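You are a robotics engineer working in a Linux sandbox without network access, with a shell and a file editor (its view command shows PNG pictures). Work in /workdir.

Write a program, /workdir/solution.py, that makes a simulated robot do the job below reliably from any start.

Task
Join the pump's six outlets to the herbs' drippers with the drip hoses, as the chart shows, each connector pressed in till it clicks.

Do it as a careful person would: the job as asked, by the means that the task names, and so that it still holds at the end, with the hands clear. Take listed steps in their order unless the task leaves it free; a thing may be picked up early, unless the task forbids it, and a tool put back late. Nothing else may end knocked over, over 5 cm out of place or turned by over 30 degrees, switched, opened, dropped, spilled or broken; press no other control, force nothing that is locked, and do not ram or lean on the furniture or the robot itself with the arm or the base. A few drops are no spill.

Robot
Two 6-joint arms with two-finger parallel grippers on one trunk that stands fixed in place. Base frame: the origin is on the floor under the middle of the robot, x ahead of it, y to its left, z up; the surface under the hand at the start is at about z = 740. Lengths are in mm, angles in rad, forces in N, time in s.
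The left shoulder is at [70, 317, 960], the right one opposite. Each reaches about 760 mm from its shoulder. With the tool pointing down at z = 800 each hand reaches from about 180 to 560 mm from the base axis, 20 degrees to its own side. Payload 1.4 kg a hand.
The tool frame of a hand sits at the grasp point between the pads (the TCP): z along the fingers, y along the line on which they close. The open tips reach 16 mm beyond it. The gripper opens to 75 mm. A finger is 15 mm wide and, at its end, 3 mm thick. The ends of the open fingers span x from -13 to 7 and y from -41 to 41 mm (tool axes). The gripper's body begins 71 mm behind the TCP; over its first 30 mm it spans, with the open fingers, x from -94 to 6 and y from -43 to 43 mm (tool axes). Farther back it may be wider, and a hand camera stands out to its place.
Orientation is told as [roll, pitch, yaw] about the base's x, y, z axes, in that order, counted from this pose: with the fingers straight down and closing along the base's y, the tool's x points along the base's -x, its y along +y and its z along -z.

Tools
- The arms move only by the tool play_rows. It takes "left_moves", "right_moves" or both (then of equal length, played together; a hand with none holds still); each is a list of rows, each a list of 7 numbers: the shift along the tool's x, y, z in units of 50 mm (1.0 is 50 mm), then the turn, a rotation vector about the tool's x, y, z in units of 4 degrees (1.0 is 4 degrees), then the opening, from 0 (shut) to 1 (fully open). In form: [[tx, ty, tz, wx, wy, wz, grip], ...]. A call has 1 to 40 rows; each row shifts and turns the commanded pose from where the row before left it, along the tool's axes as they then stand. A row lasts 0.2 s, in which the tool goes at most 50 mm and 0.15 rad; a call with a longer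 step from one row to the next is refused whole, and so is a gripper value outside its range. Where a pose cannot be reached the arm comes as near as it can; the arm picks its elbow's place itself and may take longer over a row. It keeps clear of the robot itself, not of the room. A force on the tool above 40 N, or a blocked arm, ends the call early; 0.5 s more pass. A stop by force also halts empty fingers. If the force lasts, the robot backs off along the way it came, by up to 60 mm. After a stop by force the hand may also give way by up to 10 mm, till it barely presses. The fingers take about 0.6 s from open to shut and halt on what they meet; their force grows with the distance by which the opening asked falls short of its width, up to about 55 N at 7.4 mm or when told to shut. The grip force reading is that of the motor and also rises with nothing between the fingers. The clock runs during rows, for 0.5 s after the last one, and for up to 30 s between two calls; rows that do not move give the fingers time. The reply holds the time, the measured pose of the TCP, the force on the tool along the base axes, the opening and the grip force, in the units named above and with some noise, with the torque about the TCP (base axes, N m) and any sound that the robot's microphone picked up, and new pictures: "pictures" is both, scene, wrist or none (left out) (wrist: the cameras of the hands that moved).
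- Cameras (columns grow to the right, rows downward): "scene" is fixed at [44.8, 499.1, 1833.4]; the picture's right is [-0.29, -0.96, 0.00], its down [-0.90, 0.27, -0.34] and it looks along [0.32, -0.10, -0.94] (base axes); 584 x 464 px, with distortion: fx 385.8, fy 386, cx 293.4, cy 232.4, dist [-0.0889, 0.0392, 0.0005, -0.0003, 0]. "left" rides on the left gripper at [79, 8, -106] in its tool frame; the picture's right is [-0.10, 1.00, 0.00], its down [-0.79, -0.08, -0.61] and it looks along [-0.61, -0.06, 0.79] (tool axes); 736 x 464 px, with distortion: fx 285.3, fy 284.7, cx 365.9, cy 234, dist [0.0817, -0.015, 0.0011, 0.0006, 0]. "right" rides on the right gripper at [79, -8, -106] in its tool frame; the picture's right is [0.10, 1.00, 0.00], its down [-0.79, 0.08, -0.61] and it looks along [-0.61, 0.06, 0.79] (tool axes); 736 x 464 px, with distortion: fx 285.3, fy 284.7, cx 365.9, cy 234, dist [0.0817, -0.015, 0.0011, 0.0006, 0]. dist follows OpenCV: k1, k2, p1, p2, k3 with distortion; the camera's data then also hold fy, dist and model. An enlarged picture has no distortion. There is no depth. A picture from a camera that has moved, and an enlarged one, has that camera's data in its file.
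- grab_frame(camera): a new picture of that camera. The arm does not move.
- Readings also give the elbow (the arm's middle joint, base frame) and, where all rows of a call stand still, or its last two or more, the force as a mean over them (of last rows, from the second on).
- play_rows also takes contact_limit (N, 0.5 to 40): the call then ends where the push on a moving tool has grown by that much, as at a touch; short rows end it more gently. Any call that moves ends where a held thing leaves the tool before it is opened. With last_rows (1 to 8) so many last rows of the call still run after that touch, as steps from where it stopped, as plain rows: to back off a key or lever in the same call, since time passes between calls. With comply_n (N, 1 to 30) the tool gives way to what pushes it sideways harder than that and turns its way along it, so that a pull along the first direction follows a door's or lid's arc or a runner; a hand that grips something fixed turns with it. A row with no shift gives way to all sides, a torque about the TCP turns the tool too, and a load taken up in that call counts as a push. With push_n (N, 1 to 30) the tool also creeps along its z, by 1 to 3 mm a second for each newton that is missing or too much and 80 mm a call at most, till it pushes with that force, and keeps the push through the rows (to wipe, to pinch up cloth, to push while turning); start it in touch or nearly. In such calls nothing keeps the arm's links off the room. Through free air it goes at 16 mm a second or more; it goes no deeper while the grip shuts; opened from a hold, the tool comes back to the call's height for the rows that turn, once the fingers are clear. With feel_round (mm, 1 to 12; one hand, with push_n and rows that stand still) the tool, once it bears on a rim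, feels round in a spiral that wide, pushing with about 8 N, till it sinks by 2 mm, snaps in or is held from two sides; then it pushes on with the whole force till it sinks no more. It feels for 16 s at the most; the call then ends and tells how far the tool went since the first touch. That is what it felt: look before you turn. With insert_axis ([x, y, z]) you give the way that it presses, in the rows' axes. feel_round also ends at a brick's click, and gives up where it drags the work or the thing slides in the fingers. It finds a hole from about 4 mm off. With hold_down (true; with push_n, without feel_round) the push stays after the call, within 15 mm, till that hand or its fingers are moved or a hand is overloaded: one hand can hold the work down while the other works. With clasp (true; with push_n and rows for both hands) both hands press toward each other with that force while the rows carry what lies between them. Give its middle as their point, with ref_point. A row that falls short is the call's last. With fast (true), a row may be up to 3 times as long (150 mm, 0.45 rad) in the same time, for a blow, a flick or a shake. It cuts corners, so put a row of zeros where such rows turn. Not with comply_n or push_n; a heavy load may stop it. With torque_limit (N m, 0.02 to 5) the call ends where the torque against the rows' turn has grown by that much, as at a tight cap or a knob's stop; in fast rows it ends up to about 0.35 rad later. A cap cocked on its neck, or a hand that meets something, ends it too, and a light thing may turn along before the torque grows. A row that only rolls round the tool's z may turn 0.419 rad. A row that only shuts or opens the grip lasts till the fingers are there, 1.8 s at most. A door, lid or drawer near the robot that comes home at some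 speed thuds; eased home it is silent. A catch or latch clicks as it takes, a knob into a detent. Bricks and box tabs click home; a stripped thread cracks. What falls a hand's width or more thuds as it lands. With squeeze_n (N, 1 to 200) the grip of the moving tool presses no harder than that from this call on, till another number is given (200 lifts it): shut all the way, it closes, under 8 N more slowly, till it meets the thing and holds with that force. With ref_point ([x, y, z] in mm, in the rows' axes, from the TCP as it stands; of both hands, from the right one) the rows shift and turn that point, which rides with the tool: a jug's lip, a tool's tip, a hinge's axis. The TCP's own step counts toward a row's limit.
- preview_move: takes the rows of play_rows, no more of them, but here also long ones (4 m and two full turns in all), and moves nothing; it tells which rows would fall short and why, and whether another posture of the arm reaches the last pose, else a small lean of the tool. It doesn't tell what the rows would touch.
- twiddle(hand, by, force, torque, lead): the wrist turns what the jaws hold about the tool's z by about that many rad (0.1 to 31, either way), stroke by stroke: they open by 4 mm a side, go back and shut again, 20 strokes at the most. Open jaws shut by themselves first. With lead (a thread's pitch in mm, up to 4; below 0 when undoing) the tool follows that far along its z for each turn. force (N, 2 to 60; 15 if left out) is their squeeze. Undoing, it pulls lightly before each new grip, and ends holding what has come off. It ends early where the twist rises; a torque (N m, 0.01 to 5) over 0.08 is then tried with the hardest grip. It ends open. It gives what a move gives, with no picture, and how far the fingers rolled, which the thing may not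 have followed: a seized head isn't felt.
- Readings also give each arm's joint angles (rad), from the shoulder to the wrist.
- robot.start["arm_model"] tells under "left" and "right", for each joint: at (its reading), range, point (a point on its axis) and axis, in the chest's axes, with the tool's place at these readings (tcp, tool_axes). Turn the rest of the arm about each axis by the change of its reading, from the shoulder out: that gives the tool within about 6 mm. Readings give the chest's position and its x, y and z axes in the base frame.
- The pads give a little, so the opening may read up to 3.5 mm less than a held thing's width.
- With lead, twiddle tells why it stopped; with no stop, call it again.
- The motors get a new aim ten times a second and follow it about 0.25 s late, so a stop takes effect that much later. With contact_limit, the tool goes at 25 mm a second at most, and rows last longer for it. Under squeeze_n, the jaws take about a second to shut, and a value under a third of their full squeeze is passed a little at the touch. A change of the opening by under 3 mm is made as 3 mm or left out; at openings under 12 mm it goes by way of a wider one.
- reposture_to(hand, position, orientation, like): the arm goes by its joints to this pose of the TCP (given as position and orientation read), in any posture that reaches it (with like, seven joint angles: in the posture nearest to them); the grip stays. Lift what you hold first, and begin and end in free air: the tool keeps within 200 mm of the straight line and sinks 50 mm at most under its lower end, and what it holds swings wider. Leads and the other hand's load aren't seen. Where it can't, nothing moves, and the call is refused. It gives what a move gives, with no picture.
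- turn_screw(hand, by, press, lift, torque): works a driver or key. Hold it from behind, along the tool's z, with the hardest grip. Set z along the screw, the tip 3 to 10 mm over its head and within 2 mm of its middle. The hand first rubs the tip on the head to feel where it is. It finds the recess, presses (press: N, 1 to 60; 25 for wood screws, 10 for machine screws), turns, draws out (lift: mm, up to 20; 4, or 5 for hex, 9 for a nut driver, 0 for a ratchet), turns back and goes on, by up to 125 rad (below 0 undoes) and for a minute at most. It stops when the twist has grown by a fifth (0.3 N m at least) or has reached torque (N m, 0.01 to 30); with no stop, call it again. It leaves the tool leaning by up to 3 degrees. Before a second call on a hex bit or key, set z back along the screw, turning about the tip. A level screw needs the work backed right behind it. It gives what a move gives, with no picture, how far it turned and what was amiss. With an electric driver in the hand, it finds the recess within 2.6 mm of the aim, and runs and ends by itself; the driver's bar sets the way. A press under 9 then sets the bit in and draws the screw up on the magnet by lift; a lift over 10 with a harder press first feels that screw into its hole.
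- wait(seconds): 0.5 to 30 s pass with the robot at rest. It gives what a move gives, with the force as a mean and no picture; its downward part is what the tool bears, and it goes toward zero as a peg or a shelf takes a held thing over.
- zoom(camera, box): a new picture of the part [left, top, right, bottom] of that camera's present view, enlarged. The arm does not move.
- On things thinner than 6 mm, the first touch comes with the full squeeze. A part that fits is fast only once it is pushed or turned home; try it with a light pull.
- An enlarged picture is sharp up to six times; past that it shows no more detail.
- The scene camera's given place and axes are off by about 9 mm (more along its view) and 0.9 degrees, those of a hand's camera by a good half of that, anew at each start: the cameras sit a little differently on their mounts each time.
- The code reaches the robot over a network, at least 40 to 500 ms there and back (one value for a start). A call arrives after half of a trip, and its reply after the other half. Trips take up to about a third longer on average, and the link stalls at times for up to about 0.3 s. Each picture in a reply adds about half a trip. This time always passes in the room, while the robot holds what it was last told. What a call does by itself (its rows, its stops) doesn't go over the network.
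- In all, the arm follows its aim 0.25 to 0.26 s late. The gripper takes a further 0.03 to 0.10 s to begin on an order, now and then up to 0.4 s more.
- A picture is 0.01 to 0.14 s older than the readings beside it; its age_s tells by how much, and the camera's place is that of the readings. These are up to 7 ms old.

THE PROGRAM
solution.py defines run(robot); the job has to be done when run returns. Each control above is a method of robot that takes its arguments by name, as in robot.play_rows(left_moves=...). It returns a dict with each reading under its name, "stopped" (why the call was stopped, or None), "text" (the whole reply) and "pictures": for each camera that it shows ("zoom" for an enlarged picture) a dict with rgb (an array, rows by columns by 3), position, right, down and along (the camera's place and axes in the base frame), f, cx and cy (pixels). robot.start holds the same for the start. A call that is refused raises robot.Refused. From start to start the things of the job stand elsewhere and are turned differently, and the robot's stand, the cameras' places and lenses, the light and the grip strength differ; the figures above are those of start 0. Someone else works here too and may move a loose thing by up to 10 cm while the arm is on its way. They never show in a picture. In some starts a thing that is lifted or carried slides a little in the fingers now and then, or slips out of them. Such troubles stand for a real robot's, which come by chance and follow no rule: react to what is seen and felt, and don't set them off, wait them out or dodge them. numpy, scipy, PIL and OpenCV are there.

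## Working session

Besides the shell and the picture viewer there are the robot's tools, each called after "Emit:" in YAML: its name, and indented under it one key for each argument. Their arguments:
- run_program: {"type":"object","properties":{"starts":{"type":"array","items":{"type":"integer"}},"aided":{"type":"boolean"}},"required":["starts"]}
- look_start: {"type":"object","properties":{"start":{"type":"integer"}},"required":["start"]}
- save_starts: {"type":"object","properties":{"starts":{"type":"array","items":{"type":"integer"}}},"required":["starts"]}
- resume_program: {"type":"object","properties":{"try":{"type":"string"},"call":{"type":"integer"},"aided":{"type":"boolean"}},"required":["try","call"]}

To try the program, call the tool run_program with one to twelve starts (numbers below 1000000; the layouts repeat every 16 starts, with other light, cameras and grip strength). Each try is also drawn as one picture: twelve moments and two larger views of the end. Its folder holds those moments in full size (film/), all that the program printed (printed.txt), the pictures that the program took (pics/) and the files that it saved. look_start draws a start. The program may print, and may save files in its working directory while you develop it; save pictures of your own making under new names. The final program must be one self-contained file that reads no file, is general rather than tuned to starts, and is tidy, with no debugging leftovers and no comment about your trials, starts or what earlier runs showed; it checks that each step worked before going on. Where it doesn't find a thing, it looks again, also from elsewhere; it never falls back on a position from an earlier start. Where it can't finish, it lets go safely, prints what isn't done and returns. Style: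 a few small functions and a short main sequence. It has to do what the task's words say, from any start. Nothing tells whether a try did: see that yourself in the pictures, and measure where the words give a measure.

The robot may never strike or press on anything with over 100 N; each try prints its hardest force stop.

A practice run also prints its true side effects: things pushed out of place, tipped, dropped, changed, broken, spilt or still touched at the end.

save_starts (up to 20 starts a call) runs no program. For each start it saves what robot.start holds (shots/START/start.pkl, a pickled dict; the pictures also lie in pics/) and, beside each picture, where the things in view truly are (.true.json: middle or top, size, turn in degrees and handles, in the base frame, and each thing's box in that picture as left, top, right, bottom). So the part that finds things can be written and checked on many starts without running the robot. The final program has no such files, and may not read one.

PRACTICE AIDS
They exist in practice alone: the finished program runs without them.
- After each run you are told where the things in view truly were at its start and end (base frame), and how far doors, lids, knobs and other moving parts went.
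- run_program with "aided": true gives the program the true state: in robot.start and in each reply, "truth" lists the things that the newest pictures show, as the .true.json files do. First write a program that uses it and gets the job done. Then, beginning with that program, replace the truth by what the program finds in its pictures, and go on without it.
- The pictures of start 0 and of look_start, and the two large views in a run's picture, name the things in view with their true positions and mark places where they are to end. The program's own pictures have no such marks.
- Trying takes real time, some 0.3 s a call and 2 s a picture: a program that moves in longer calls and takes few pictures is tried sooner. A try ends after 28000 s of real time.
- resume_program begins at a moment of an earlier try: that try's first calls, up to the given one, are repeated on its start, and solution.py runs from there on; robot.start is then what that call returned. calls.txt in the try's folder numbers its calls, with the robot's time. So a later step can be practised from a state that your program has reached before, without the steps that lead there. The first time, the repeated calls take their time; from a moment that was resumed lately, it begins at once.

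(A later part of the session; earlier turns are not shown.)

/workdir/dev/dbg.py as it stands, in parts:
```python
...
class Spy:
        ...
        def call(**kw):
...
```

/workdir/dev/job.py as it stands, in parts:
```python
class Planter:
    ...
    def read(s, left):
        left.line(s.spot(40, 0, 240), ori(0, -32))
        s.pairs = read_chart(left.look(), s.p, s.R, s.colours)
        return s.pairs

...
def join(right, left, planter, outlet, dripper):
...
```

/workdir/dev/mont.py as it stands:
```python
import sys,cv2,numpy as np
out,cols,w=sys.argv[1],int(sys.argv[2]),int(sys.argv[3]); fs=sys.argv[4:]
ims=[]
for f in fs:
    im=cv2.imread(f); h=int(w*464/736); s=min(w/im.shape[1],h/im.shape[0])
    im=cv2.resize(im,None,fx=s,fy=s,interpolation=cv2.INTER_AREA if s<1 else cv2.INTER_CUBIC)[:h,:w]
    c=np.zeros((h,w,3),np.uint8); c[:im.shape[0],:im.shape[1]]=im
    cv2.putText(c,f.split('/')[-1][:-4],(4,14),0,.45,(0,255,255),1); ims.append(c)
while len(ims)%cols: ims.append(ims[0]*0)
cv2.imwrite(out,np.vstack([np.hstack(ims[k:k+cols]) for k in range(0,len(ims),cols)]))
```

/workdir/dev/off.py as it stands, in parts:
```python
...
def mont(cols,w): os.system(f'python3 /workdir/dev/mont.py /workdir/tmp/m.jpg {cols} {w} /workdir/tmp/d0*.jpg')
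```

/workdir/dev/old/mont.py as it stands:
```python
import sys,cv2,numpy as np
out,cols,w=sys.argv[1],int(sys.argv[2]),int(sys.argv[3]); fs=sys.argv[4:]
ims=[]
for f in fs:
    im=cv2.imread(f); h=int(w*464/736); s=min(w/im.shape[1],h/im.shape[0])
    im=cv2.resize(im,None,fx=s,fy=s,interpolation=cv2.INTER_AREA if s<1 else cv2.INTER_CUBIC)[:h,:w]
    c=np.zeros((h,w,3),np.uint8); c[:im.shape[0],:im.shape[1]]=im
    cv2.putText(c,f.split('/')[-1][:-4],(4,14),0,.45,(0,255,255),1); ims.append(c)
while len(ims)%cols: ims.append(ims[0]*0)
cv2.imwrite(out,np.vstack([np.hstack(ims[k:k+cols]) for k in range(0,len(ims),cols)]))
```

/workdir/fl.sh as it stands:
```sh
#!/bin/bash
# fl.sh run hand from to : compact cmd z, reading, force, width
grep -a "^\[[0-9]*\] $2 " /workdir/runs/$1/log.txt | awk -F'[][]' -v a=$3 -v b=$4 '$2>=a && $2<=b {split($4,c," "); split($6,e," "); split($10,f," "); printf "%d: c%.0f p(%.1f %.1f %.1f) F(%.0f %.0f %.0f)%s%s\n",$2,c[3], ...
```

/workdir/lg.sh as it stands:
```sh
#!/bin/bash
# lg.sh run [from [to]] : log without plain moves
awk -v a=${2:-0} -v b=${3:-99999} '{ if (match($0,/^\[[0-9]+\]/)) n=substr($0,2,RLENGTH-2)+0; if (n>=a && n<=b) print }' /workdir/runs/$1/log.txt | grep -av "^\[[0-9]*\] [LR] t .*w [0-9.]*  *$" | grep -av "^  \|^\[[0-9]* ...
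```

```bash
cd /workdir; for s in 1 3 6 9 10 12; do echo "== $s"; grep -a "TROUBLE\|JOINED\|leant\|pop" runs/028_start$s/log.txt | sed 's/TROUBLE //; s/advance>//' | cut -c1-170 | uniq -f1 -c | sed 's/^ *1 //; s/^ *//' ; done
```

```text
== 1
2 [114] the second end does not lie free take_second_end
[254] JOINED 1 6
[298] the second end does not lie free take_second_end
[429] JOINED 0 7
[475] the second end does not lie free take_second_end
[597] JOINED 4 8
[744] stopped in row 3 (left hand): the force on the tool passed its limit at 41 N (the readings are from after the stop); the commanded pose is now the measured one plug
[784] the left hand missed the rear of a connector plug_first_end>plug_in>plug>seat>clasp
[794] a connector is not where it was pass_first_end>hand_over>take_rear>track
3 [874] the socket is not to be seen plug_first_end>plug_in>plug>hover
== 3
[151] stopped in row 1 (left hand): the force on the tool passed its limit at 49 N (the readings are from after the stop); the commanded pose is now the measured one plug
2 [158] the socket is not to be seen plug_first_end>plug_in>plug>hover
4 [218] the second end does not lie free take_second_end
[345] the socket is not to be seen plug_first_end>plug_in>plug>hover
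== 6
2 [95] the second end does not lie free take_second_end
[181] stopped in row 2 (left hand): the force on the tool passed its limit at 42 N (the readings are from after the stop); the commanded pose is now the measured one plug
2 [188] the socket is not to be seen plug_first_end>plug_in>plug>hover
[254] stopped in row 3 (right hand): the force on the tool passed its limit at 47 N (the readings are from after the stop); the commanded pose is now the measured one tak
[272] stopped in row 3 (right hand): the force on the tool passed its limit at 48 N (the readings are from after the stop); the commanded pose is now the measured one tak
2 [308] the socket is not to be seen plug_first_end>plug_in>plug>hover
== 9
[96] a connector does not lie flat fetch>pick_pin
[142] the second end does not lie free take_second_end
[260] JOINED 1 6
[323] the second end does not lie free take_second_end
[438] JOINED 0 7
[480] the second end does not lie free take_second_end
[598] JOINED 4 8
[644] the second end does not lie free take_second_end
[666] the right hand missed the pin of a connector take_second_end>pick_pin>clasp
[778] JOINED 2 9
[951] JOINED 5 10
[1018] the second end does not lie free take_second_end
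[1157] a pin did not find its hole plug_first_end>plug_in>plug
[1280] the left hand missed the rear of a connector plug_first_end>plug_in>plug>seat>clasp
5 [1313] the second end does not lie free take_second_end
== 10
[139] the second end does not lie free take_second_end
[248] JOINED 1 6
[291] the second end does not lie free take_second_end
[406] JOINED 0 7
3 [466] the socket is not to be seen plug_first_end>plug_in>plug>hover
[534] the right hand fell short take_second_end>pick_pin>reach_down>line>route>play
3 [537] the right hand fell short recover>withdraw>line>route>play
3 [577] the socket is not to be seen plug_first_end>plug_in>plug>hover
== 12
[129] the second end does not lie free take_second_end
[279] JOINED 1 6
3 [323] the second end does not lie free take_second_end
2 [370] a connector does not lie flat fetch>pick_pin
[452] the second end does not lie free take_second_end
[529] stopped in row 2 (left hand): the force on the tool passed its limit at 44 N (the readings are from after the stop); the commanded pose is now the measured one plug
[585] stopped in row 2 (left hand): the force on the tool passed its limit at 49 N (the readings are from after the stop); the commanded pose is now the measured one plug
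[592] the socket is not to be seen plug_first_end>plug_in>plug>hover
```

```bash
cd /workdir; W=200 ./lg.sh 028_start3 138 160; ./fl.sh 028_start3 L 138 152; echo; W=200 ./lg.sh 028_start6 165 182;  ./fl.sh 028_start6 L 170 182; grep -a "TROUBLE stopped" runs/028_start*/log.txt | sed 's/stopped in.*measured one//' | cut -c1-150
```

```text
[142] poke to 24 22.5 [-1.6 0.7 34.2] 
[143] poke rest 9.9 [-4.8 -0.9 23.8]
[144] clasp rear (([ 0.62, -5.13, 20.19]), ([ 0.28, -0.03, 0.96]))
[151] L t 201.9 1 cmd [403.3 448.9 806.7] err [10.2 -0.2 26.3] [-0.5 -3.1 0.4] F [-3.8 0.3 16.5] w 12.7 stopped in row 1 (left hand): the force on the tool passed its limit at 49 N (the readings are f
[151] TROUBLE stopped in row 1 (left hand): the force on the tool passed its limit at 49 N (the readings are from after the stop); the commanded pose is now the measured one advance>plug_first_end>plu
[152] truth [([417.0, 454.0, 834.0], 3), ([460.0, 230.0, 919.0], 43)]
[152] meeting (100, 40, 210) 0.09047012196534629
[153] L t 203.9 5 cmd [416.5 445.4 960. ] err [ -5.8 10.3 -19.2] [ 3.3 3.9 -0.1] F [ -1. -1.6 -18.6] w 14.8 ['stops so far: 1, the hardest at 49 N']
[153] R t 203.9 5 cmd [455.8 221.6 930.7] err [-0.6 -0.4 1.1] [-0.1 -0.4 0.1] F [1.3 0.7 0.4] w 3.6 ['stops so far: 1, the hardest at 49 N']
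[154] truth [([413.0, 461.0, 935.0], 12), ([461.0, 230.0, 919.0], 43)]
[155] L t 205.9 5 cmd [414.3 451.2 868.6] err [ -4.2 13.8 -10.8] [3.5 1.6 0. ] F [ 0.7 6.4 -8. ] w 13.0 ['stops so far: 1, the hardest at 49 N']
[156] truth [([412.0, 472.0, 853.0], 8), ([460.0, 230.0, 919.0], 43)]
[156] held (([ 0.93, -1.44, 20.18]), ([ 0.28, -0.02, 0.96])) 0.4104973446330531
[156] socket [416.52 445.4 815.85] [-4.37 5.82 0.11] 0.463090101604435
[157] L t 207.5 3 cmd [413.1 447.9 853.6] err [ -3.9 12.9 -10. ] [ 3.6 1.2 -0. ] F [ 0.2 5.4 -8.4] w 12.7 ['stops so far: 1, the hardest at 49 N']
[158] truth [([411.0, 468.0, 839.0], 6), ([460.0, 230.0, 919.0], 43)]
[158] held (([ 1.25, -1.79, 20.74]), ([ 0.29, -0.02, 0.96])) 0.42549409725600806
[158] socket [416.52 445.4 815.85] [-5.89 -4.61 0.09] 0.33843993215527085
[158] TROUBLE the socket is not to be seen advance>plug_first_end>plug_in>plug>hover
[159] truth [([411.0, 468.0, 839.0], 6), ([460.0, 231.0, 919.0], 43)]
[159] meeting (100, 40, 210) 0.09047012196534629
[160] L t 209.7 4 cmd [416.5 445.4 960. ] err [ -7.9 3.6 -17.1] [ 1.7 4.1 -0.4] F [ -0.3 -1.6 -18.6] w 14.8 ['stops so far: 1, the hardest at 49 N']
[160] R t 209.7 4 cmd [455.8 221.6 930.7] err [-0.7 -0.4 1. ] [-0.1 -0.4 0.1] F [-0.4 0.4 0.5] w 3.6 ['stops so far: 1, the hardest at 49 N']
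138: c819 p(411.7 449.7 831.6) F(-2 -1 26) w 12.7 	139: c817 p(409.6 448.9 829.6) F(-0 -1 27) w 12.7 	140: c814 p(408.7 448.7 827.2) F(-2 -1 27) w 12.7 
141: c812 p(408.9 447.8 827.0) F(-4 -2 29) w 12.7 	142: c810 p(408.9 447.4 826.4) F(-2 1 34) w 12.7 	143: c822 p(413.5 448.9 832.3) F(-5 -1 24) w 12.7 
144: c822 p(415.1 452.1 832.6) F(-4 0 24) w 20.8 	145: c822 p(413.7 449.4 832.3) F(-3 -0 24) w 12.7 	146: c819 p(413.0 449.2 831.1) F(-5 -1 28) w 12.7 
147: c816 p(412.6 448.9 829.3) F(-4 0 28) w 12.7 	148: c814 p(411.9 448.5 827.7) F(-7 -1 31) w 12.7 	149: c812 p(409.9 447.7 826.2) F(-6 -1 35) w 12.7 
150: c809 p(409.6 447.7 825.9) F(-6 -1 36) w 12.7 	151: c807 p(413.5 448.7 833.0) F(-4 0 16) w 12.7 stopped in row 1 (left hand): the force on the tool passed its limit at 49 N (the readings are from after the stop); the commanded pose is now the mea 'stops so far: 1, the hardest at 49 N'	

[173] poke to 24 25.0 [-0.7 0.4 31.6] 
[174] poke rest 14.3 [-3.4 -2.3 21.9]
[175] clasp rear (([ 2.67, -2.41, 19.87]), ([ 0.3 , -0.01, 0.96]))
[181] L t 303.9 2 cmd [328.7 550.3 814.1] err [ 4.7 2.3 23.2] [ 0.9 -1.8 1. ] F [-0.8 -0.6 17.1] w 12.8 stopped in row 2 (left hand): the force on the tool passed its limit at 42 N (the readings are f
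[181] TROUBLE stopped in row 2 (left hand): the force on the tool passed its limit at 42 N (the readings are from after the stop); the commanded pose is now the measured one advance>plug_first_end>plu
[182] truth [([332.0, 558.0, 834.0], 3), ([362.0, 371.0, 946.0], 31)]
[182] meeting (100, 30, 190) 0.021816761684554365
170: c824 p(331.4 552.2 834.8) F(-2 -1 24) w 12.8 	171: c821 p(330.7 550.9 833.4) F(-1 1 27) w 12.8 	172: c818 p(330.4 549.9 831.2) F(-2 1 29) w 12.8 
173: c816 p(329.9 549.9 830.8) F(-1 0 32) w 12.8 	174: c827 p(333.5 553.2 836.9) F(-3 -2 22) w 12.6 	175: c827 p(334.8 556.1 836.8) F(-3 0 21) w 20.8 
176: c827 p(333.4 553.1 836.9) F(-3 -0 23) w 12.8 	177: c824 p(333.3 552.9 836.0) F(-4 -1 26) w 12.8 	178: c822 p(331.4 551.5 833.2) F(-2 -0 28) w 12.8 
179: c819 p(330.6 550.8 831.4) F(-5 -1 30) w 12.8 	180: c817 p(330.6 550.4 830.5) F(-4 -1 32) w 12.8 	181: c814 p(333.4 552.6 837.3) F(-1 -1 17) w 12.8 stopped in row 2 (left hand): the force on the tool passed its limit at 42 N (the readings are from after the stop); the commanded pose is now the mea 'stops so far: 1, the hardest at 42 N'
runs/028_start1/log.txt:[744] TROUBLE  advance>plug_first_end>plug_in>plug>seat>clicks>go>line>route>play
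runs/028_start12/log.txt:[529] TROUBLE  advance>plug_first_end>plug_in>plug>seat>clicks>go>line>route>play
runs/028_start12/log.txt:[585] TROUBLE  advance>plug_first_end>plug_in>plug>seat>clicks>go>line>route>play
runs/028_start3/log.txt:[151] TROUBLE  advance>plug_first_end>plug_in>plug>seat>clicks>go>line>route>play
runs/028_start6/log.txt:[181] TROUBLE  advance>plug_first_end>plug_in>plug>seat>clicks>go>line>route>play
runs/028_start6/log.txt:[254] TROUBLE  advance>take_second_end>pick_pin>touch_down>line>route>play
runs/028_start6/log.txt:[272] TROUBLE  advance>take_second_end>pick_pin>touch_down>line>route>play
```

```bash
cd /workdir; W=120 ./lg.sh 028_start3 100 137; ./fl.sh 028_start3 L 118 137; echo; for s in 1 3 6 9 10 12; do echo "== $s"; grep -a "poke to\|poke rest\|poke missed" runs/028_start$s/log.txt | sed 's/poke to/T/; s/poke rest/r/; s/poke missed.*/MISS/' | awk '{gsub(/\[ */,"["); gsub(/ *\]/,""); if ($2=="T") printf "%s T%s:%.0f/%.0f%s ", ($3==8?"\n"$1:""),$3,$4,$7,$8; else if ($2=="r") printf "r%.0f/%.0f ",$3,$6; else printf "MISS "}' | paste - - | sed 's/  */ /g'; echo; done
```

```text
[105] poke from [ 0.17 -0.62 1.85] [-0.5 -0.3 1.1]
[109] poke to 8 10.0 [ 1. -0.7 14.3] 
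[110] truth [([414.0, 454.0, 844.0], 5), ([461.0, 230.0, 920.0], 43)]
[110] held (([ 2.04, -1.68, 20.78]), ([ 0.29, -0.01, 0.96])) 0.5173426241847623
[110] poke missed [ 0.24 -0.61 -0.01] [-0.14 -0.47 -3.35] [ 2.27 -0.32 0. ] 0.7420962978540658
[111] poke rest 4.3 [-2.1 -1.6 1.7]
[119] poke from [-0.95 -0.86 0.54] [-2.4 -1.2 0.4]
[125] poke to 8 15.0 [ 0.1 -0.4 11. ] 
[126] truth [([416.0, 454.0, 838.0], 4), ([461.0, 230.0, 920.0], 43)]
[130] poke to 20 25.0 [-1.3 -0.6 22.5] 
[131] poke rest 15.4 [-3.1 -1.6 7.9]
[132] clasp rear (([ 0.18, -1.25, 20.07]), ([ 0.28, -0.01, 0.96]))
118: c847 p(414.3 449.5 848.8) F(0 -0 0) w 12.7 	119: c847 p(413.7 449.1 847.6) F(-2 -1 0) w 12.7 	120: c844 p(414.6 449.5 846.4) F(1 0 1) w 12.7 
121: c842 p(414.9 449.4 844.1) F(-2 0 0) w 12.7 	122: c839 p(415.8 448.6 842.3) F(-1 0 4) w 12.7 	123: c837 p(415.3 449.1 841.5) F(-1 0 5) w 12.7 
124: c834 p(415.2 449.1 839.6) F(-0 -0 7) w 12.7 	125: c832 p(415.1 449.4 838.1) F(0 -0 11) w 12.7 	127: c830 p(414.7 449.5 836.7) F(0 1 15) w 12.7 
128: c827 p(414.6 449.2 836.2) F(-2 -0 17) w 12.7 	129: c825 p(414.1 449.7 835.9) F(-1 -2 19) w 12.7 	130: c822 p(414.0 449.6 833.6) F(-1 -1 22) w 12.7 
131: c831 p(415.7 449.8 835.3) F(-3 -2 8) w 12.7 	132: c831 p(414.1 449.9 834.1) F(-1 1 1) w 20.8 	133: c831 p(413.4 450.2 834.8) F(1 -1 5) w 13.0 
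134: c829 p(413.5 449.8 834.4) F(-0 0 10) w 12.7 	135: c827 p(413.1 450.1 834.0) F(-3 -2 12) w 12.7 	136: c824 p(412.6 450.1 833.2) F(-1 0 19) w 12.7 
137: c822 p(412.6 449.3 832.7) F(-2 -0 20) w 12.7 		

== 1
	[174 T8:5/10 MISS r1/0 
[190 T8:15/9 T20:25/19snap r17/5 	[228 T8:10/16 MISS r6/12 
[240 T8:15/12 T20:22/25 r16/6 T24:0/-0snap r0/-0 	[344 T8:8/11 MISS r4/6 
[357 T8:15/10 T20:22/21 r14/6 T24:10/15snap r5/9 	[404 T8:5/23 MISS r2/19 
[418 T8:12/11 T20:20/16snap r16/10 	[520 T8:8/13 MISS r2/-1 
[536 T8:15/9 T20:25/24 r15/6 T24:8/14snap r2/9 	[586 T8:12/11 T20:20/17snap r15/3 
[719 T8:15/9 T20:22/20 r13/8 T24:22/33 r11/27 	[761 T8:8/16 MISS r3/14 
[776 T8:12/10 T20:22/24 r13/13 	

== 3
	[109 T8:10/14 MISS r4/2 
[125 T8:15/11 T20:25/22 r15/8 T24:22/34 r10/24 	

== 6
	[156 T8:15/10 T20:22/21 r14/6 T24:25/32 r14/22 

== 9
	[189 T8:18/12 T20:28/22snap r20/10 
[233 T8:8/22 MISS r2/-1 	[250 T8:18/14 T20:22/20snap r17/8 
[365 T8:15/10 T20:22/22 r15/10 T24:8/14snap r3/4 	[412 T8:5/13 MISS r1/0 
[428 T8:15/12 T20:20/15snap r16/4 	[525 T8:15/11 T20:22/24 r16/11 T24:8/17snap r3/9 
[571 T8:10/14 MISS r7/0 	[586 T8:12/10 T20:22/21snap r18/18 
[718 T8:15/11 T20:22/22 r17/12 T24:0/0snap r0/0 	[767 T8:15/14 T20:22/19snap r19/13 
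[873 T8:15/11 T20:22/24 r16/20 T24:2/15snap r-2/2 	[920 T8:10/20 MISS r6/1 
[936 T8:15/11 T20:25/26 r20/16 T24:0/0snap r0/1 	[1065 T8:15/14 MISS r11/4 
[1079 T8:10/16 MISS r6/6 	[1091 T8:5/12 MISS r2/3 
[1104 T8:8/16 MISS r4/8 	[1117 T8:8/13 MISS r4/8 
[1128 T8:2/6 MISS r-1/-4 	[1141 T8:8/23 MISS r2/9 
[1154 T8:8/11 MISS r5/6 	[1173 T8:5/15 MISS r2/8 
[1186 T8:8/15 MISS r4/8 	[1200 T8:10/23 MISS r6/14 
[1213 T8:8/20 MISS r3/9 	[1227 T8:10/21 MISS r6/11 
[1238 T8:2/8 MISS r-0/-2 	[1250 T8:5/17 MISS r2/12 
[1262 T8:5/11 T20:12/22 r7/12 T24:20/25 r13/19 	

== 10
	[187 T8:12/15 T20:20/19snap r13/8 
[222 T8:5/12 MISS r2/-1 	[234 T8:12/11 T20:20/22 r15/6 T24:0/-0snap r0/1 
[336 T8:12/10 T20:20/21 r13/8 T24:15/26 r7/20 T30:2/24snap r-5/4 	[390 T8:12/12 T20:18/22 r12/3 T24:8/14snap r4/12 

== 12
	[171 T8:8/19 MISS r2/6 
[184 T8:10/12 MISS r4/2 	[200 T8:15/11 T20:28/23 r17/7 T24:12/21snap r5/9 
[245 T8:8/11 MISS r5/7 	[254 T8:12/10 T20:20/21 r14/2 T24:15/32 r7/24 T30:5/34snap r3/26 
[504 T8:15/12 T20:22/21 r14/4 T24:20/29 r9/19 	[546 T8:8/18 MISS r2/11 
[561 T8:12/10 T20:22/22 r13/7 T24:20/38 r8/26 	
```

```bash
cd /workdir; cat > dev/cp.py <<'E'
import sys,glob,os
# cp.py run cols width call... : montage of the pictures taken at (or next after) these calls; dN = drawn
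d,cols,w=sys.argv[1:4]; fs=[]
def table(d):
    R=f'/workdir/runs/{d}'
    calls=[int(l.split()[0]) for l in open(R+'/calls.txt') if l.split()[-1] in('zoom','grab_frame')]
    P=sorted([f for f in glob.glob(R+'/pics/*.png') if not f.split('/')[-1].startswith('000')],key=lambda f:int(f.split('/')[-1].split('_')[0]))
    return dict(zip(calls[-len(P):],P))
os.system('rm -f /workdir/tmp/c_*')
for a in sys.argv[4:]:
    if ':' in a: s,a=a.split(':'); d=d.split('start')[0]+'start'+s
    if a[0]=='d': src=f'/workdir/runs/{d}/d{int(a[1:]):04d}.jpg'; n=a
    else: T=table(d); n=min(k for k in T if k>=int(a)); src=T[n]
    f=f'/workdir/tmp/c_{d.split("start")[1]}_{n}{src[-4:]}'; os.system(f'cp {src} {f}'); fs.append(f)
os.system(f'python3 /workdir/dev/mont.py /workdir/tmp/m.jpg {cols} {w} '+' '.join(fs))
E
python3 dev/cp.py 028_start3 3 560 152 154 d156 6:182 184 d186
```

```text
(no output)
```

View /workdir/tmp/m.jpg

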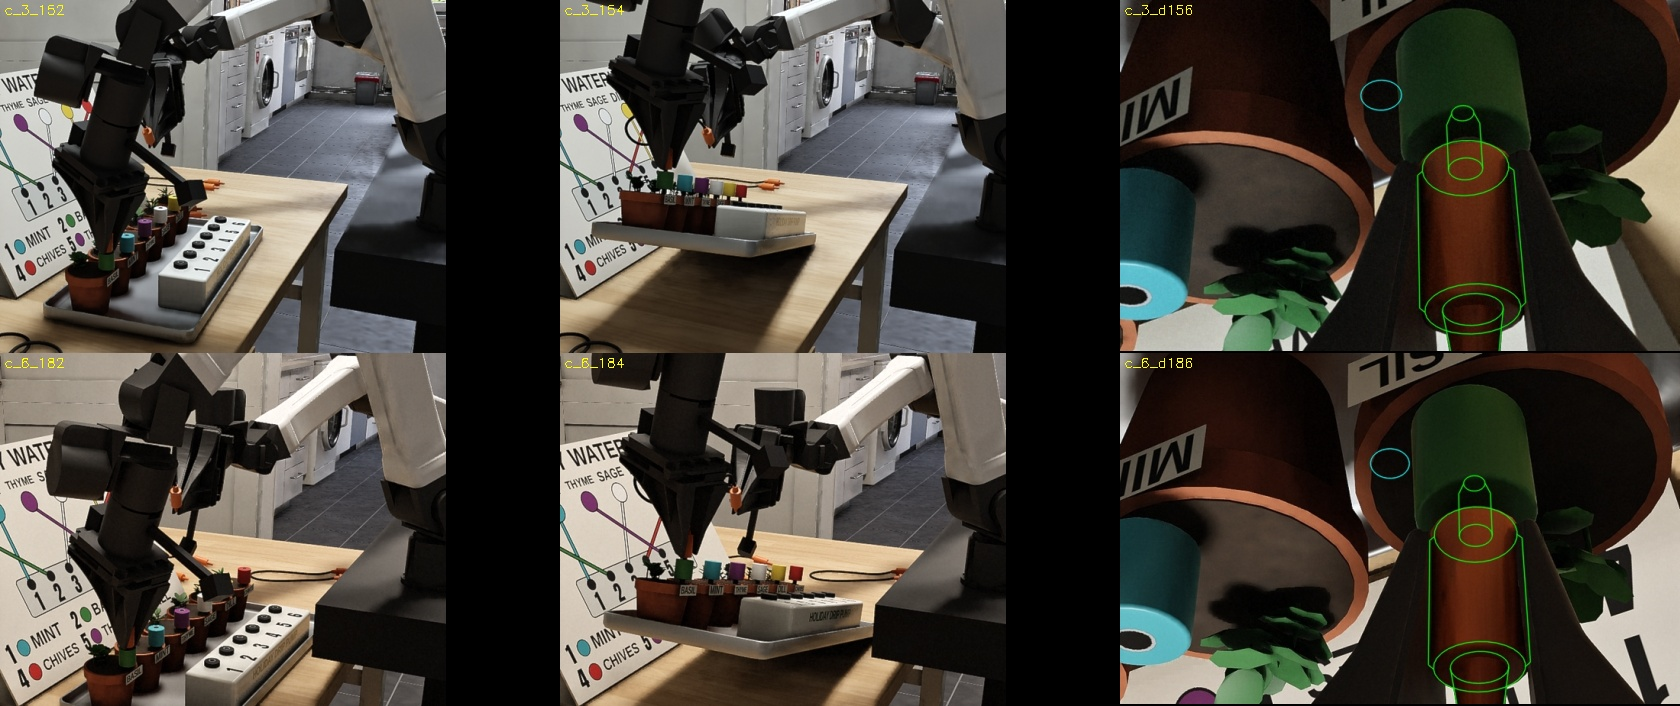

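```bash
cd /workdir; grep -aho "\['[^]]*\]$" runs/028_start*/log.txt | sed 's/[0-9.]\+/N/g' | cut -c1-200 | sort | uniq -c | sort -rn | head -20; grep -a "^\[1[23][0-9]\] L" runs/028_start3/log.txt | cut -c1-22 | paste - - - - - -; ./fl.sh 028_start6 L 150 168; ./fl.sh 028_start12 L 498 530 | cut -c1-150
```

```text
    471 ['stops so far: N, the hardest at N N']
     22 ['heard: snap']
      4 ['right hand out of reach, approached as far as the arm can: row N (row N: joint N at its end (N is at the shoulder); short by N mm and N rad)']
      4 ['heard: thud', 'stops so far: N, the hardest at N N']
      1 ['heard: thud']
[120] L t 168.1 1 cmd 	[121] L t 169.0 1 cmd 	[122] L t 169.9 1 cmd 	[123] L t 170.9 2 cmd 	[124] L t 172.0 2 cmd 	[125] L t 173.1 2 cmd 
[127] L t 174.4 2 cmd 	[128] L t 175.5 2 cmd 	[129] L t 176.6 2 cmd 	[130] L t 177.5 1 cmd 	[131] L t 179.6 7 cmd 	[132] L t 180.8 2 cmd 
[133] L t 182.1 2 cmd 	[134] L t 183.0 1 cmd 	[135] L t 184.0 2 cmd 	[136] L t 184.9 1 cmd 	[137] L t 186.2 3 cmd 	[138] L t 187.1 1 cmd 
[139] L t 188.1 2 cmd 					
150: c855 p(333.0 554.3 854.7) F(-0 -1 -0) w 12.6 	151: c852 p(333.2 554.0 853.4) F(-0 -0 1) w 12.6 	152: c850 p(332.6 554.0 851.1) F(0 0 2) w 12.6 
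153: c847 p(334.2 553.3 849.3) F(1 3 4) w 12.6 	154: c845 p(333.9 553.2 847.4) F(1 2 5) w 12.6 	155: c842 p(333.7 553.2 845.8) F(-0 -0 7) w 12.6 
156: c840 p(333.6 553.4 844.8) F(-1 -2 10) w 12.6 	158: c837 p(333.4 553.5 843.8) F(-1 -2 12) w 12.6 	159: c835 p(333.5 553.0 842.6) F(0 0 17) w 12.6 
160: c832 p(333.4 552.4 842.1) F(0 0 21) w 12.6 	161: c841 p(333.5 554.0 843.8) F(2 2 6) w 12.6 	162: c841 p(333.0 553.5 841.3) F(1 2 -0) w 20.6 
163: c841 p(333.3 553.7 841.3) F(-1 -0 5) w 12.8 	164: c838 p(332.7 554.4 840.8) F(-1 1 6) w 12.8 	165: c836 p(333.0 553.8 840.0) F(-1 2 12) w 12.8 
166: c834 p(333.2 553.1 839.6) F(1 2 14) w 12.8 	167: c831 p(332.5 553.1 838.5) F(-1 -0 16) w 13.0 	168: c828 p(332.3 553.6 837.2) F(-0 0 20) w 12.8 
498: c848 p(411.9 379.7 847.5) F(-0 -1 -1) w 12.8 	499: c846 p(412.9 380.0 845.8) F(1 -0 1) w 12.8 	500: c843 p(413.2 379.8 843.6) F(1 -0 2) w 12.8 
501: c841 p(413.7 380.4 841.9) F(3 0 3) w 12.8 	502: c838 p(413.3 381.0 840.5) F(0 0 6) w 12.8 	503: c836 p(413.3 380.4 839.2) F(0 -0 6) w 12.8 
504: c833 p(413.5 380.2 837.6) F(-2 -1 12) w 12.8 	506: c831 p(413.1 380.2 836.9) F(1 -0 14) w 12.8 	507: c828 p(413.1 379.9 836.2) F(-2 0 17) w 12.8 
508: c826 p(412.7 379.9 835.7) F(1 0 21) w 12.8 	509: c835 p(414.1 380.0 836.2) F(2 1 4) w 12.8 	510: c835 p(412.9 379.9 834.7) F(1 0 1) w 20.8 
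511: c835 p(413.5 380.2 834.6) F(-0 1 1) w 12.8 	512: c832 p(413.1 380.5 834.1) F(-1 0 7) w 12.8 	513: c830 p(412.8 380.3 833.8) F(-1 -1 8) w 12.8 
514: c827 p(412.5 380.4 833.1) F(0 -0 16) w 12.8 	515: c825 p(412.2 380.0 832.9) F(1 1 17) w 12.8 	516: c823 p(412.2 379.8 832.7) F(-1 -1 21) w 12.8 
517: c820 p(410.1 379.6 830.8) F(-1 0 25) w 12.8 	518: c818 p(408.7 379.0 828.7) F(0 2 26) w 12.8 	519: c815 p(408.2 379.0 827.0) F(-3 -0 29) w 12.8 
520: c826 p(413.1 380.5 832.6) F(-5 -0 19) w 12.8 	521: c826 p(414.2 382.9 832.7) F(-2 2 19) w 20.5 	522: c826 p(413.3 380.0 832.9) F(-4 -1 18) w 12.8
523: c823 p(413.2 379.9 832.2) F(-4 1 26) w 12.8 	524: c821 p(412.6 379.8 831.5) F(-5 0 26) w 12.8 	525: c819 p(411.4 379.8 829.2) F(-4 0 26) w 12.8 
526: c816 p(410.1 379.3 827.5) F(-5 1 30) w 12.8 	527: c814 p(409.0 378.8 826.4) F(-6 1 34) w 12.8 	528: c811 p(408.7 379.0 826.0) F(-7 -1 38) w 12.8 
529: c809 p(412.8 380.3 832.7) F(-4 -0 17) w 12.8 stopped in row 2 (left hand): the force on the tool passed its limit at 44 N (the readings are from 
```

```bash
cd /workdir; grep -a "socket \[" runs/028_start10/log.txt | sed -n 9,14p | cut -c1-100; python3 dev/cp.py 028_start10 3 560 406 462 d464 d466 9:951 d1066 d1105 d1187 1281 
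```

```text
[464] socket [388.34 321.7  820.6 ] [-4.57  3.92 -0.39] 0.44085914381682134
[466] socket [388.34 321.7  820.6 ] [-4.24  2.91 -0.35] 0.40780186913878813
[471] socket [388.34 321.7  820.6 ] [-4.35  3.55 -0.37] 0.4400804174539448
[473] socket [388.34 321.7  820.6 ] [-4.53  3.15 -0.38] 0.40574651978148696
[478] socket [388.34 321.7  820.6 ] [-4.5   4.21 -0.38] 0.4168252520516809
[480] socket [388.34 321.7  820.6 ] [-4.04  3.07 -0.34] 0.4044381523204847
```

View /workdir/tmp/m.jpg

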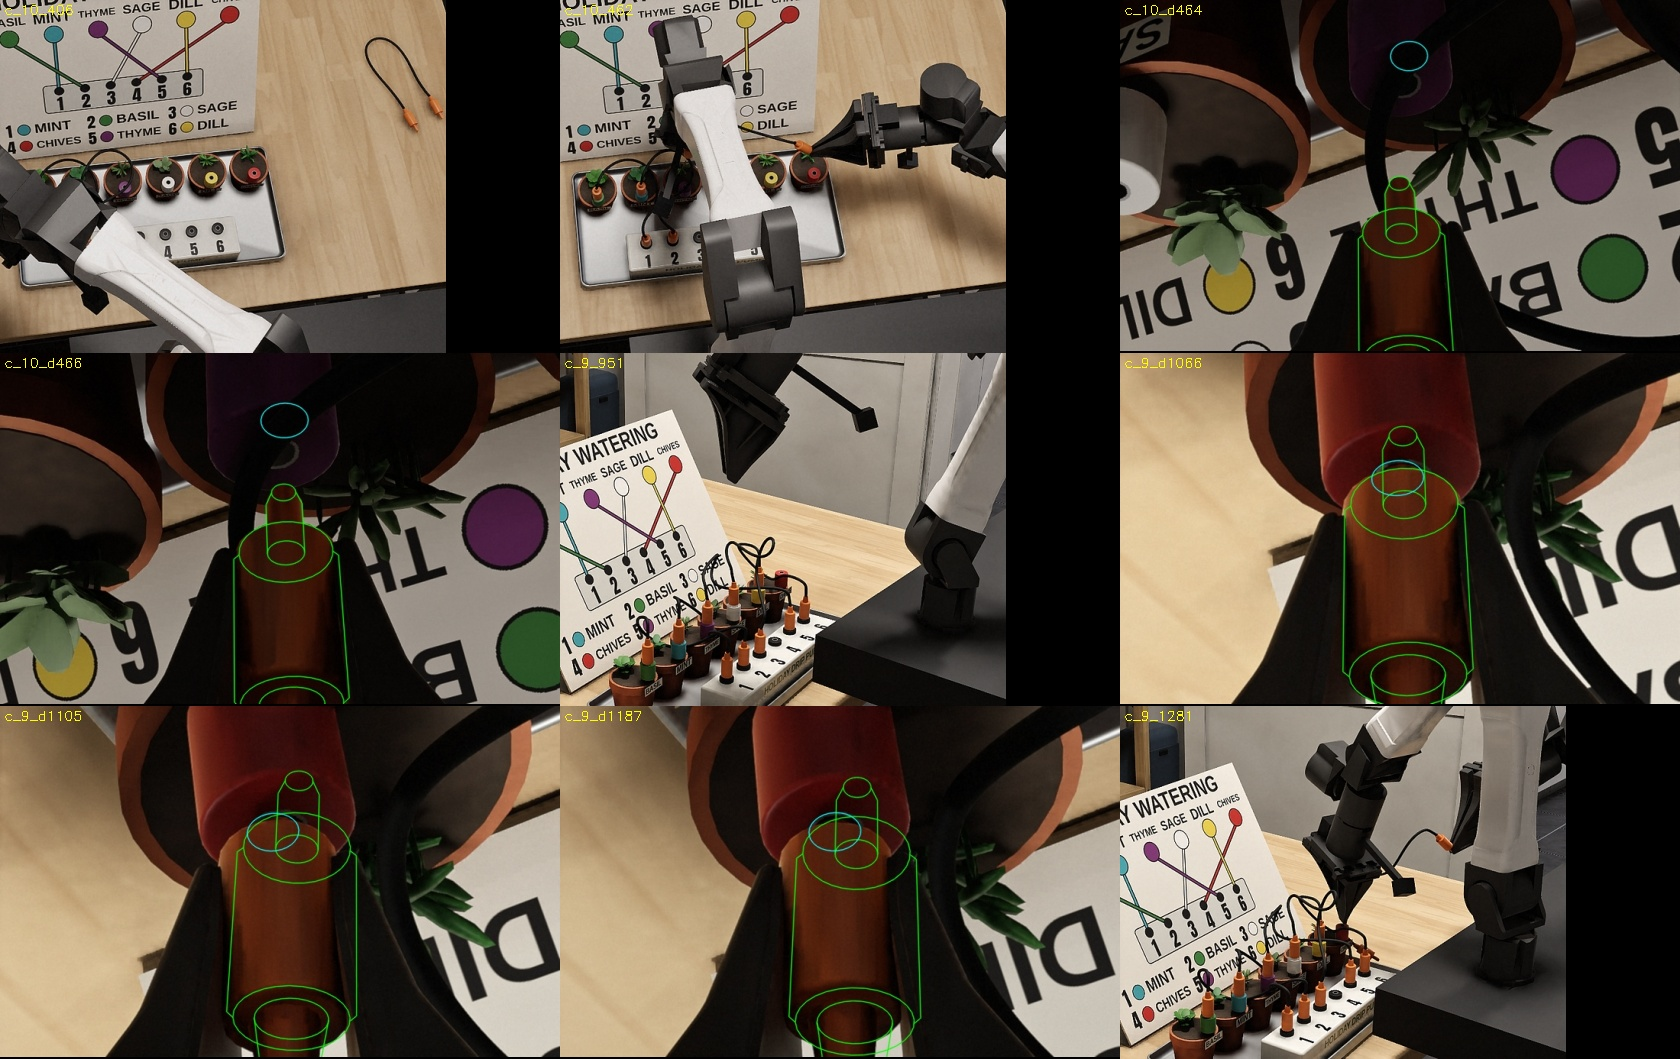

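```bash
cd /workdir; python3 dev/cp.py 028_start1 4 470 254 429 597 12:279 9:260 438 598 778 10:248 d135 d139 140 9:d138 d142 143 6:d95; W=150 ./lg.sh 028_start10 130 150 | grep -a "seen\|landing"
```

```text
[132] landing (([ 261.54, -187.26, 740. ]), 45) 0.31965634
[135] seen (([ 487.89, -213.97, 760.14]), ([-0.96, -0.26, -0.09])) 0.0 0.0
[135] seen (([462.51, -62.99, 760.69]), ([-0.94, -0.35, -0.03])) 0.6029776674937966 0.037556477
[137] seen (([ 488.05, -213.81, 759.98]), ([-0.96, -0.26, -0.09])) 0.0 0.00071536144
[137] seen (([462.6 , -62.85, 760.72]), ([-0.93, -0.35, -0.04])) 0.5523690773067331 0.0
[139] seen (([ 488.33, -213.58, 759.74]), ([-0.96, -0.26, -0.09])) 0.0 0.00070281123
[139] seen (([461.89, -63.99, 761.5 ]), ([-0.93, -0.36, -0.04])) 0.53 0.0
[145] landing (([ 261.54, -187.26, 740. ]), 45) 0.30251282cp: cannot stat '/workdir/runs/028_start9/d0138.jpg': No such file or directory
cp: cannot stat '/workdir/runs/028_start9/d0142.jpg': No such file or directory
[ WARN:0@0.091] global loadsave.cpp:275 findDecoder imread_('/workdir/tmp/c_9_d138.jpg'): can't open/read file: check file path/integrity
Traceback (most recent call last):
  File "/workdir/dev/mont.py", line 5, in <module>
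    im=cv2.imread(f); h=int(w*464/736); s=min(w/im.shape[1],h/im.shape[0])
                                                ^^^^^^^^
AttributeError: 'NoneType' object has no attribute 'shape'
```

View /workdir/tmp/m.jpg

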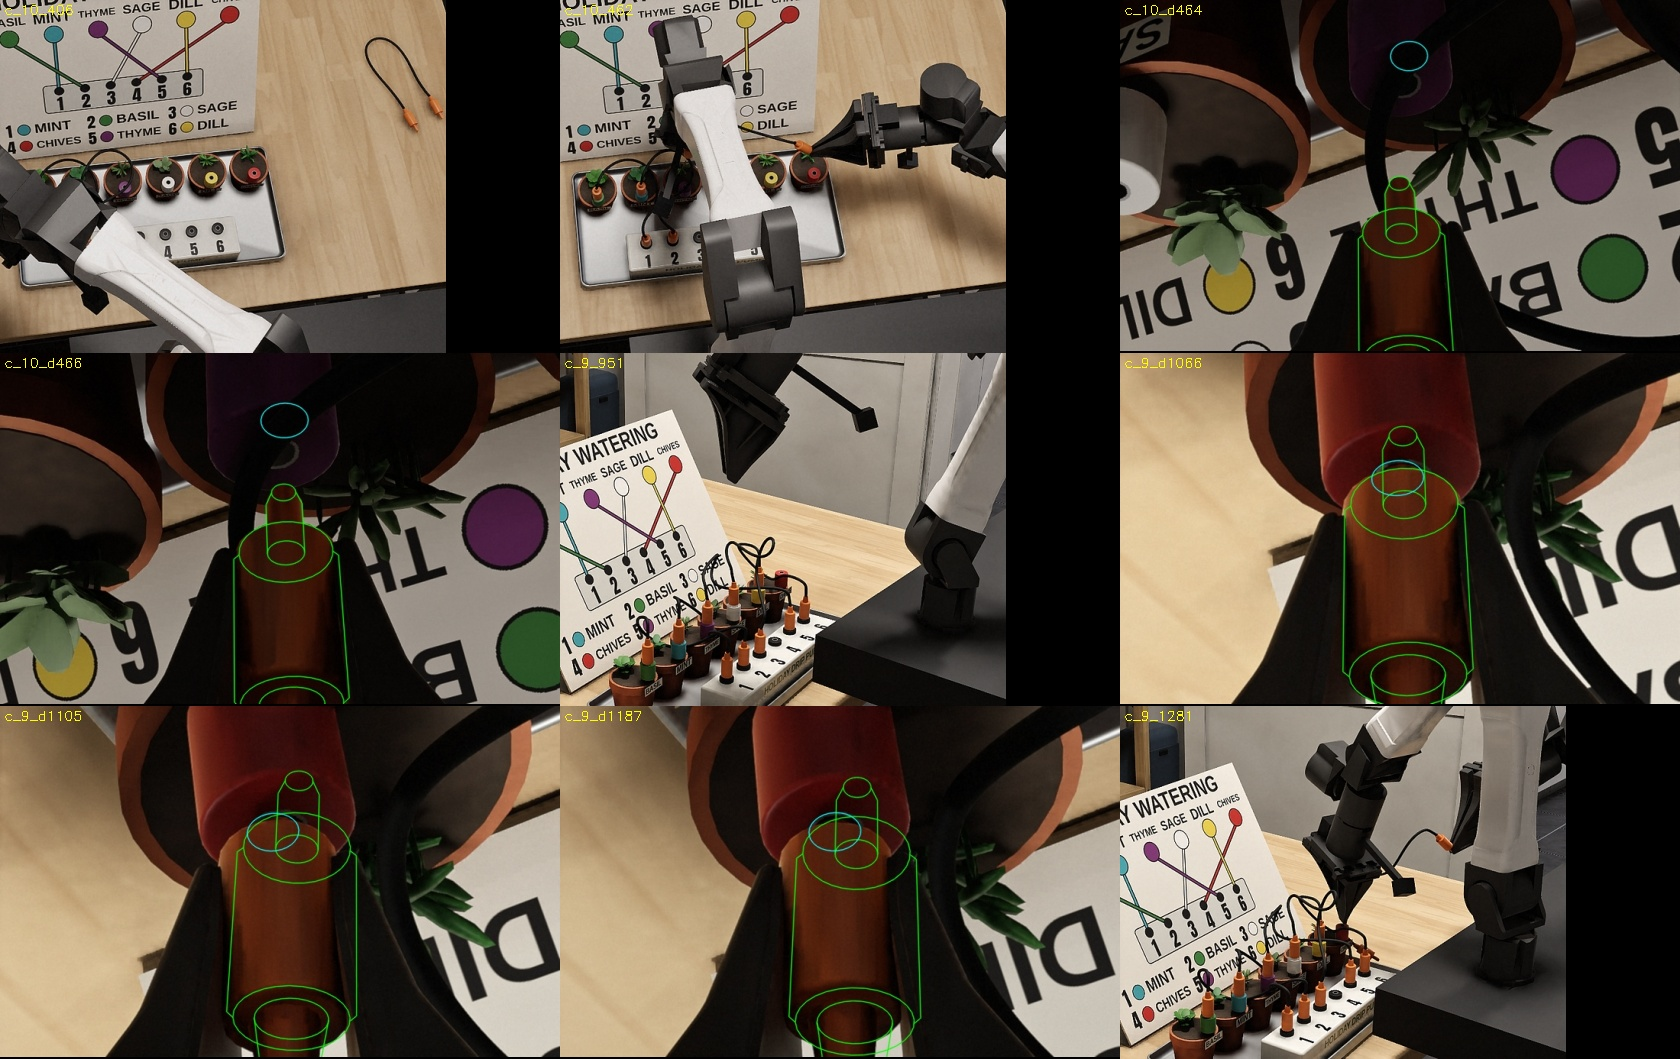

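```bash
cd /workdir; python3 dev/cp.py 028_start1 4 440 429 597 12:279 9:778 10:132 135 139 140 9:142 143 6:95 96 && for s in 1 3 6 9 10 12; do echo "== $s"; python3 - <<E
import re
L=open('runs/028_start$s/log.txt',errors='ignore').read().split('\n')
out=[]
for i,l in enumerate(L):
    if ' landing ' in l:
        n=int(l[1:l.index(']')]); x=[float(v) for v in re.findall(r'-?\d+\.?\d*',l[l.index('('):])]
        tr=[];res='ok';cmd=None
        for m in L[i+1:i+60]:
            if not m.startswith('['): break
            k=int(m[1:m.index(']')])
            if 'TROUBLE' in m: res='FAIL'; break
            if ' fit ' in m: break
            if ' seen ' in m:
                y=[float(v) for v in re.findall(r'-?\d+\.\d*(?:e-?\d+)?',m)]
                if y[6]>.5: tr=[round(y[0]-x[0]),round(y[1]-x[1]),round(__import__('math').degrees(__import__('math').atan2(y[4],y[3]))),y[5],round(y[7],2)]
        out.append(f'{n} ({x[0]:.0f},{x[1]:.0f}) y{x[3]:.0f} {tr} {res}')
print(' | '.join(out))
E
done
```

```text
== 1
107 (295,-224) y55 [44, 108, -112, -0.09, 0.0] FAIL | 120 (295,-224) y55 [29, 101, -115, -0.03, 0.0] FAIL | 136 (295,-224) y55 [10, 44, -106, -0.02, 0.0] ok | 291 (295,-224) y55 [209, 85, -88, -0.11, 0.31] FAIL | 304 (295,-224) y55 [93, -18, -82, 0.02, 0.0] ok | 468 (295,-224) y55 [102, 101, -92, -0.14, 0.0] FAIL | 481 (295,-224) y55 [0, 54, -111, -0.01, 0.0] ok | 677 (295,-224) y55 [209, 69, -62, -0.02, 0.0] ok | 846 (295,-224) y55 [198, 57, -63, -0.03, 0.0] ok
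== 3
74 (320,-185) y55 [83, 29, -90, -0.07, 0.0] ok | 211 (295,-185) y55 [185, 334, -113, 0.0, 0.33] FAIL | 224 (320,-185) y55 [90, 89, 155, -0.02, 0.0] FAIL | 240 (320,-185) y55 [163, 183, 28, -0.01, 0.29] FAIL | 299 (295,-185) y55 [172, 305, -116, 0.01, 0.27] FAIL | 312 (320,-185) y55 [15, 6, -69, 0.06, 0.0] ok
== 6
88 (255,-87) y45 [107, 61, -100, -0.13, 0.12] FAIL | 101 (255,-87) y45 [8, 16, -126, -0.01, 0.0] FAIL | 116 (280,-87) y45 [0, 24, -124, -0.03, 0.0] ok | 246 (280,-87) y45 [-55, -20, -97, -0.06, 0.01] ok | 260 (255,-87) y45 [-16, -28, -86, -0.13, 0.0] ok | 278 (255,-87) y45 [3, -11, -87, -0.11, 0.0] ok
== 9
135 (255,-81) y45 [] FAIL | 148 (255,-81) y45 [86, -25, -119, -0.04, 0.0] ok | 316 (280,-81) y45 [155, 32, -120, -0.17, 0.0] FAIL | 329 (255,-81) y45 [111, -53, -80, 0.02, 0.0] ok | 473 (255,-81) y45 [88, 84, -118, -0.15, 0.0] FAIL | 486 (280,-81) y45 [16, 24, -119, -0.04, 0.0] ok | 637 (280,-81) y45 [76, 94, -123, -0.13, 0.0] FAIL | 650 (280,-81) y45 [9, 6, -121, -0.09, 0.0] ok | 672 (280,-81) y45 [44, 108, -139, -0.04, 0.0] ok | 837 (255,-81) y45 [162, -15, -111, -0.07, 0.0] ok | 1011 (255,-81) y45 [106, 74, -111, -0.15, 0.0] FAIL | 1024 (280,-81) y45 [12, -20, -114, -0.11, 0.0] ok | 1306 (280,-81) y45 [171, 57, -174, -0.07, 0.0] FAIL | 1319 (280,-81) y45 [92, 12, -178, 0.09, 0.0] FAIL | 1334 (255,-81) y45 [101, 20, -164, 0.11, 0.0] FAIL | 1412 (255,-81) y45 [195, 100, -100, 0.16, 0.02] FAIL | 1425 (280,-81) y45 [130, 28, -150, 0.12, 0.01] FAIL
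== 10
132 (262,-187) y45 [200, 123, -159, -0.04, 0.0] FAIL | 145 (262,-187) y45 [75, -57, -105, 0.16, 0.01] ok | 284 (262,-187) y45 [] FAIL | 297 (262,-187) y45 [106, -53, -92, 0.06, 0.0] ok | 440 (262,-187) y45 [165, -17, -109, -0.06, 0.0] ok | 528 (262,-187) y45 [194, -18, -66, -0.03, 0.01] ok | 550 (262,-187) y45 [174, -46, -75, -0.04, 0.0] ok
== 12
122 (295,-196) y55 [105, 79, -96, -0.14, 0.0] FAIL | 135 (295,-196) y55 [25, 45, -110, -0.05, 0.0] ok | 316 (320,-196) y55 [95, 79, -84, -0.11, 0.0] FAIL | 329 (295,-196) y55 [44, 89, -102, -0.11, 0.0] FAIL | 345 (320,-196) y55 [42, 84, -101, -0.09, 0.0] FAIL | 445 (320,-196) y55 [] FAIL | 458 (320,-196) y55 [84, -17, -123, 0.02, 0.0] ok
```

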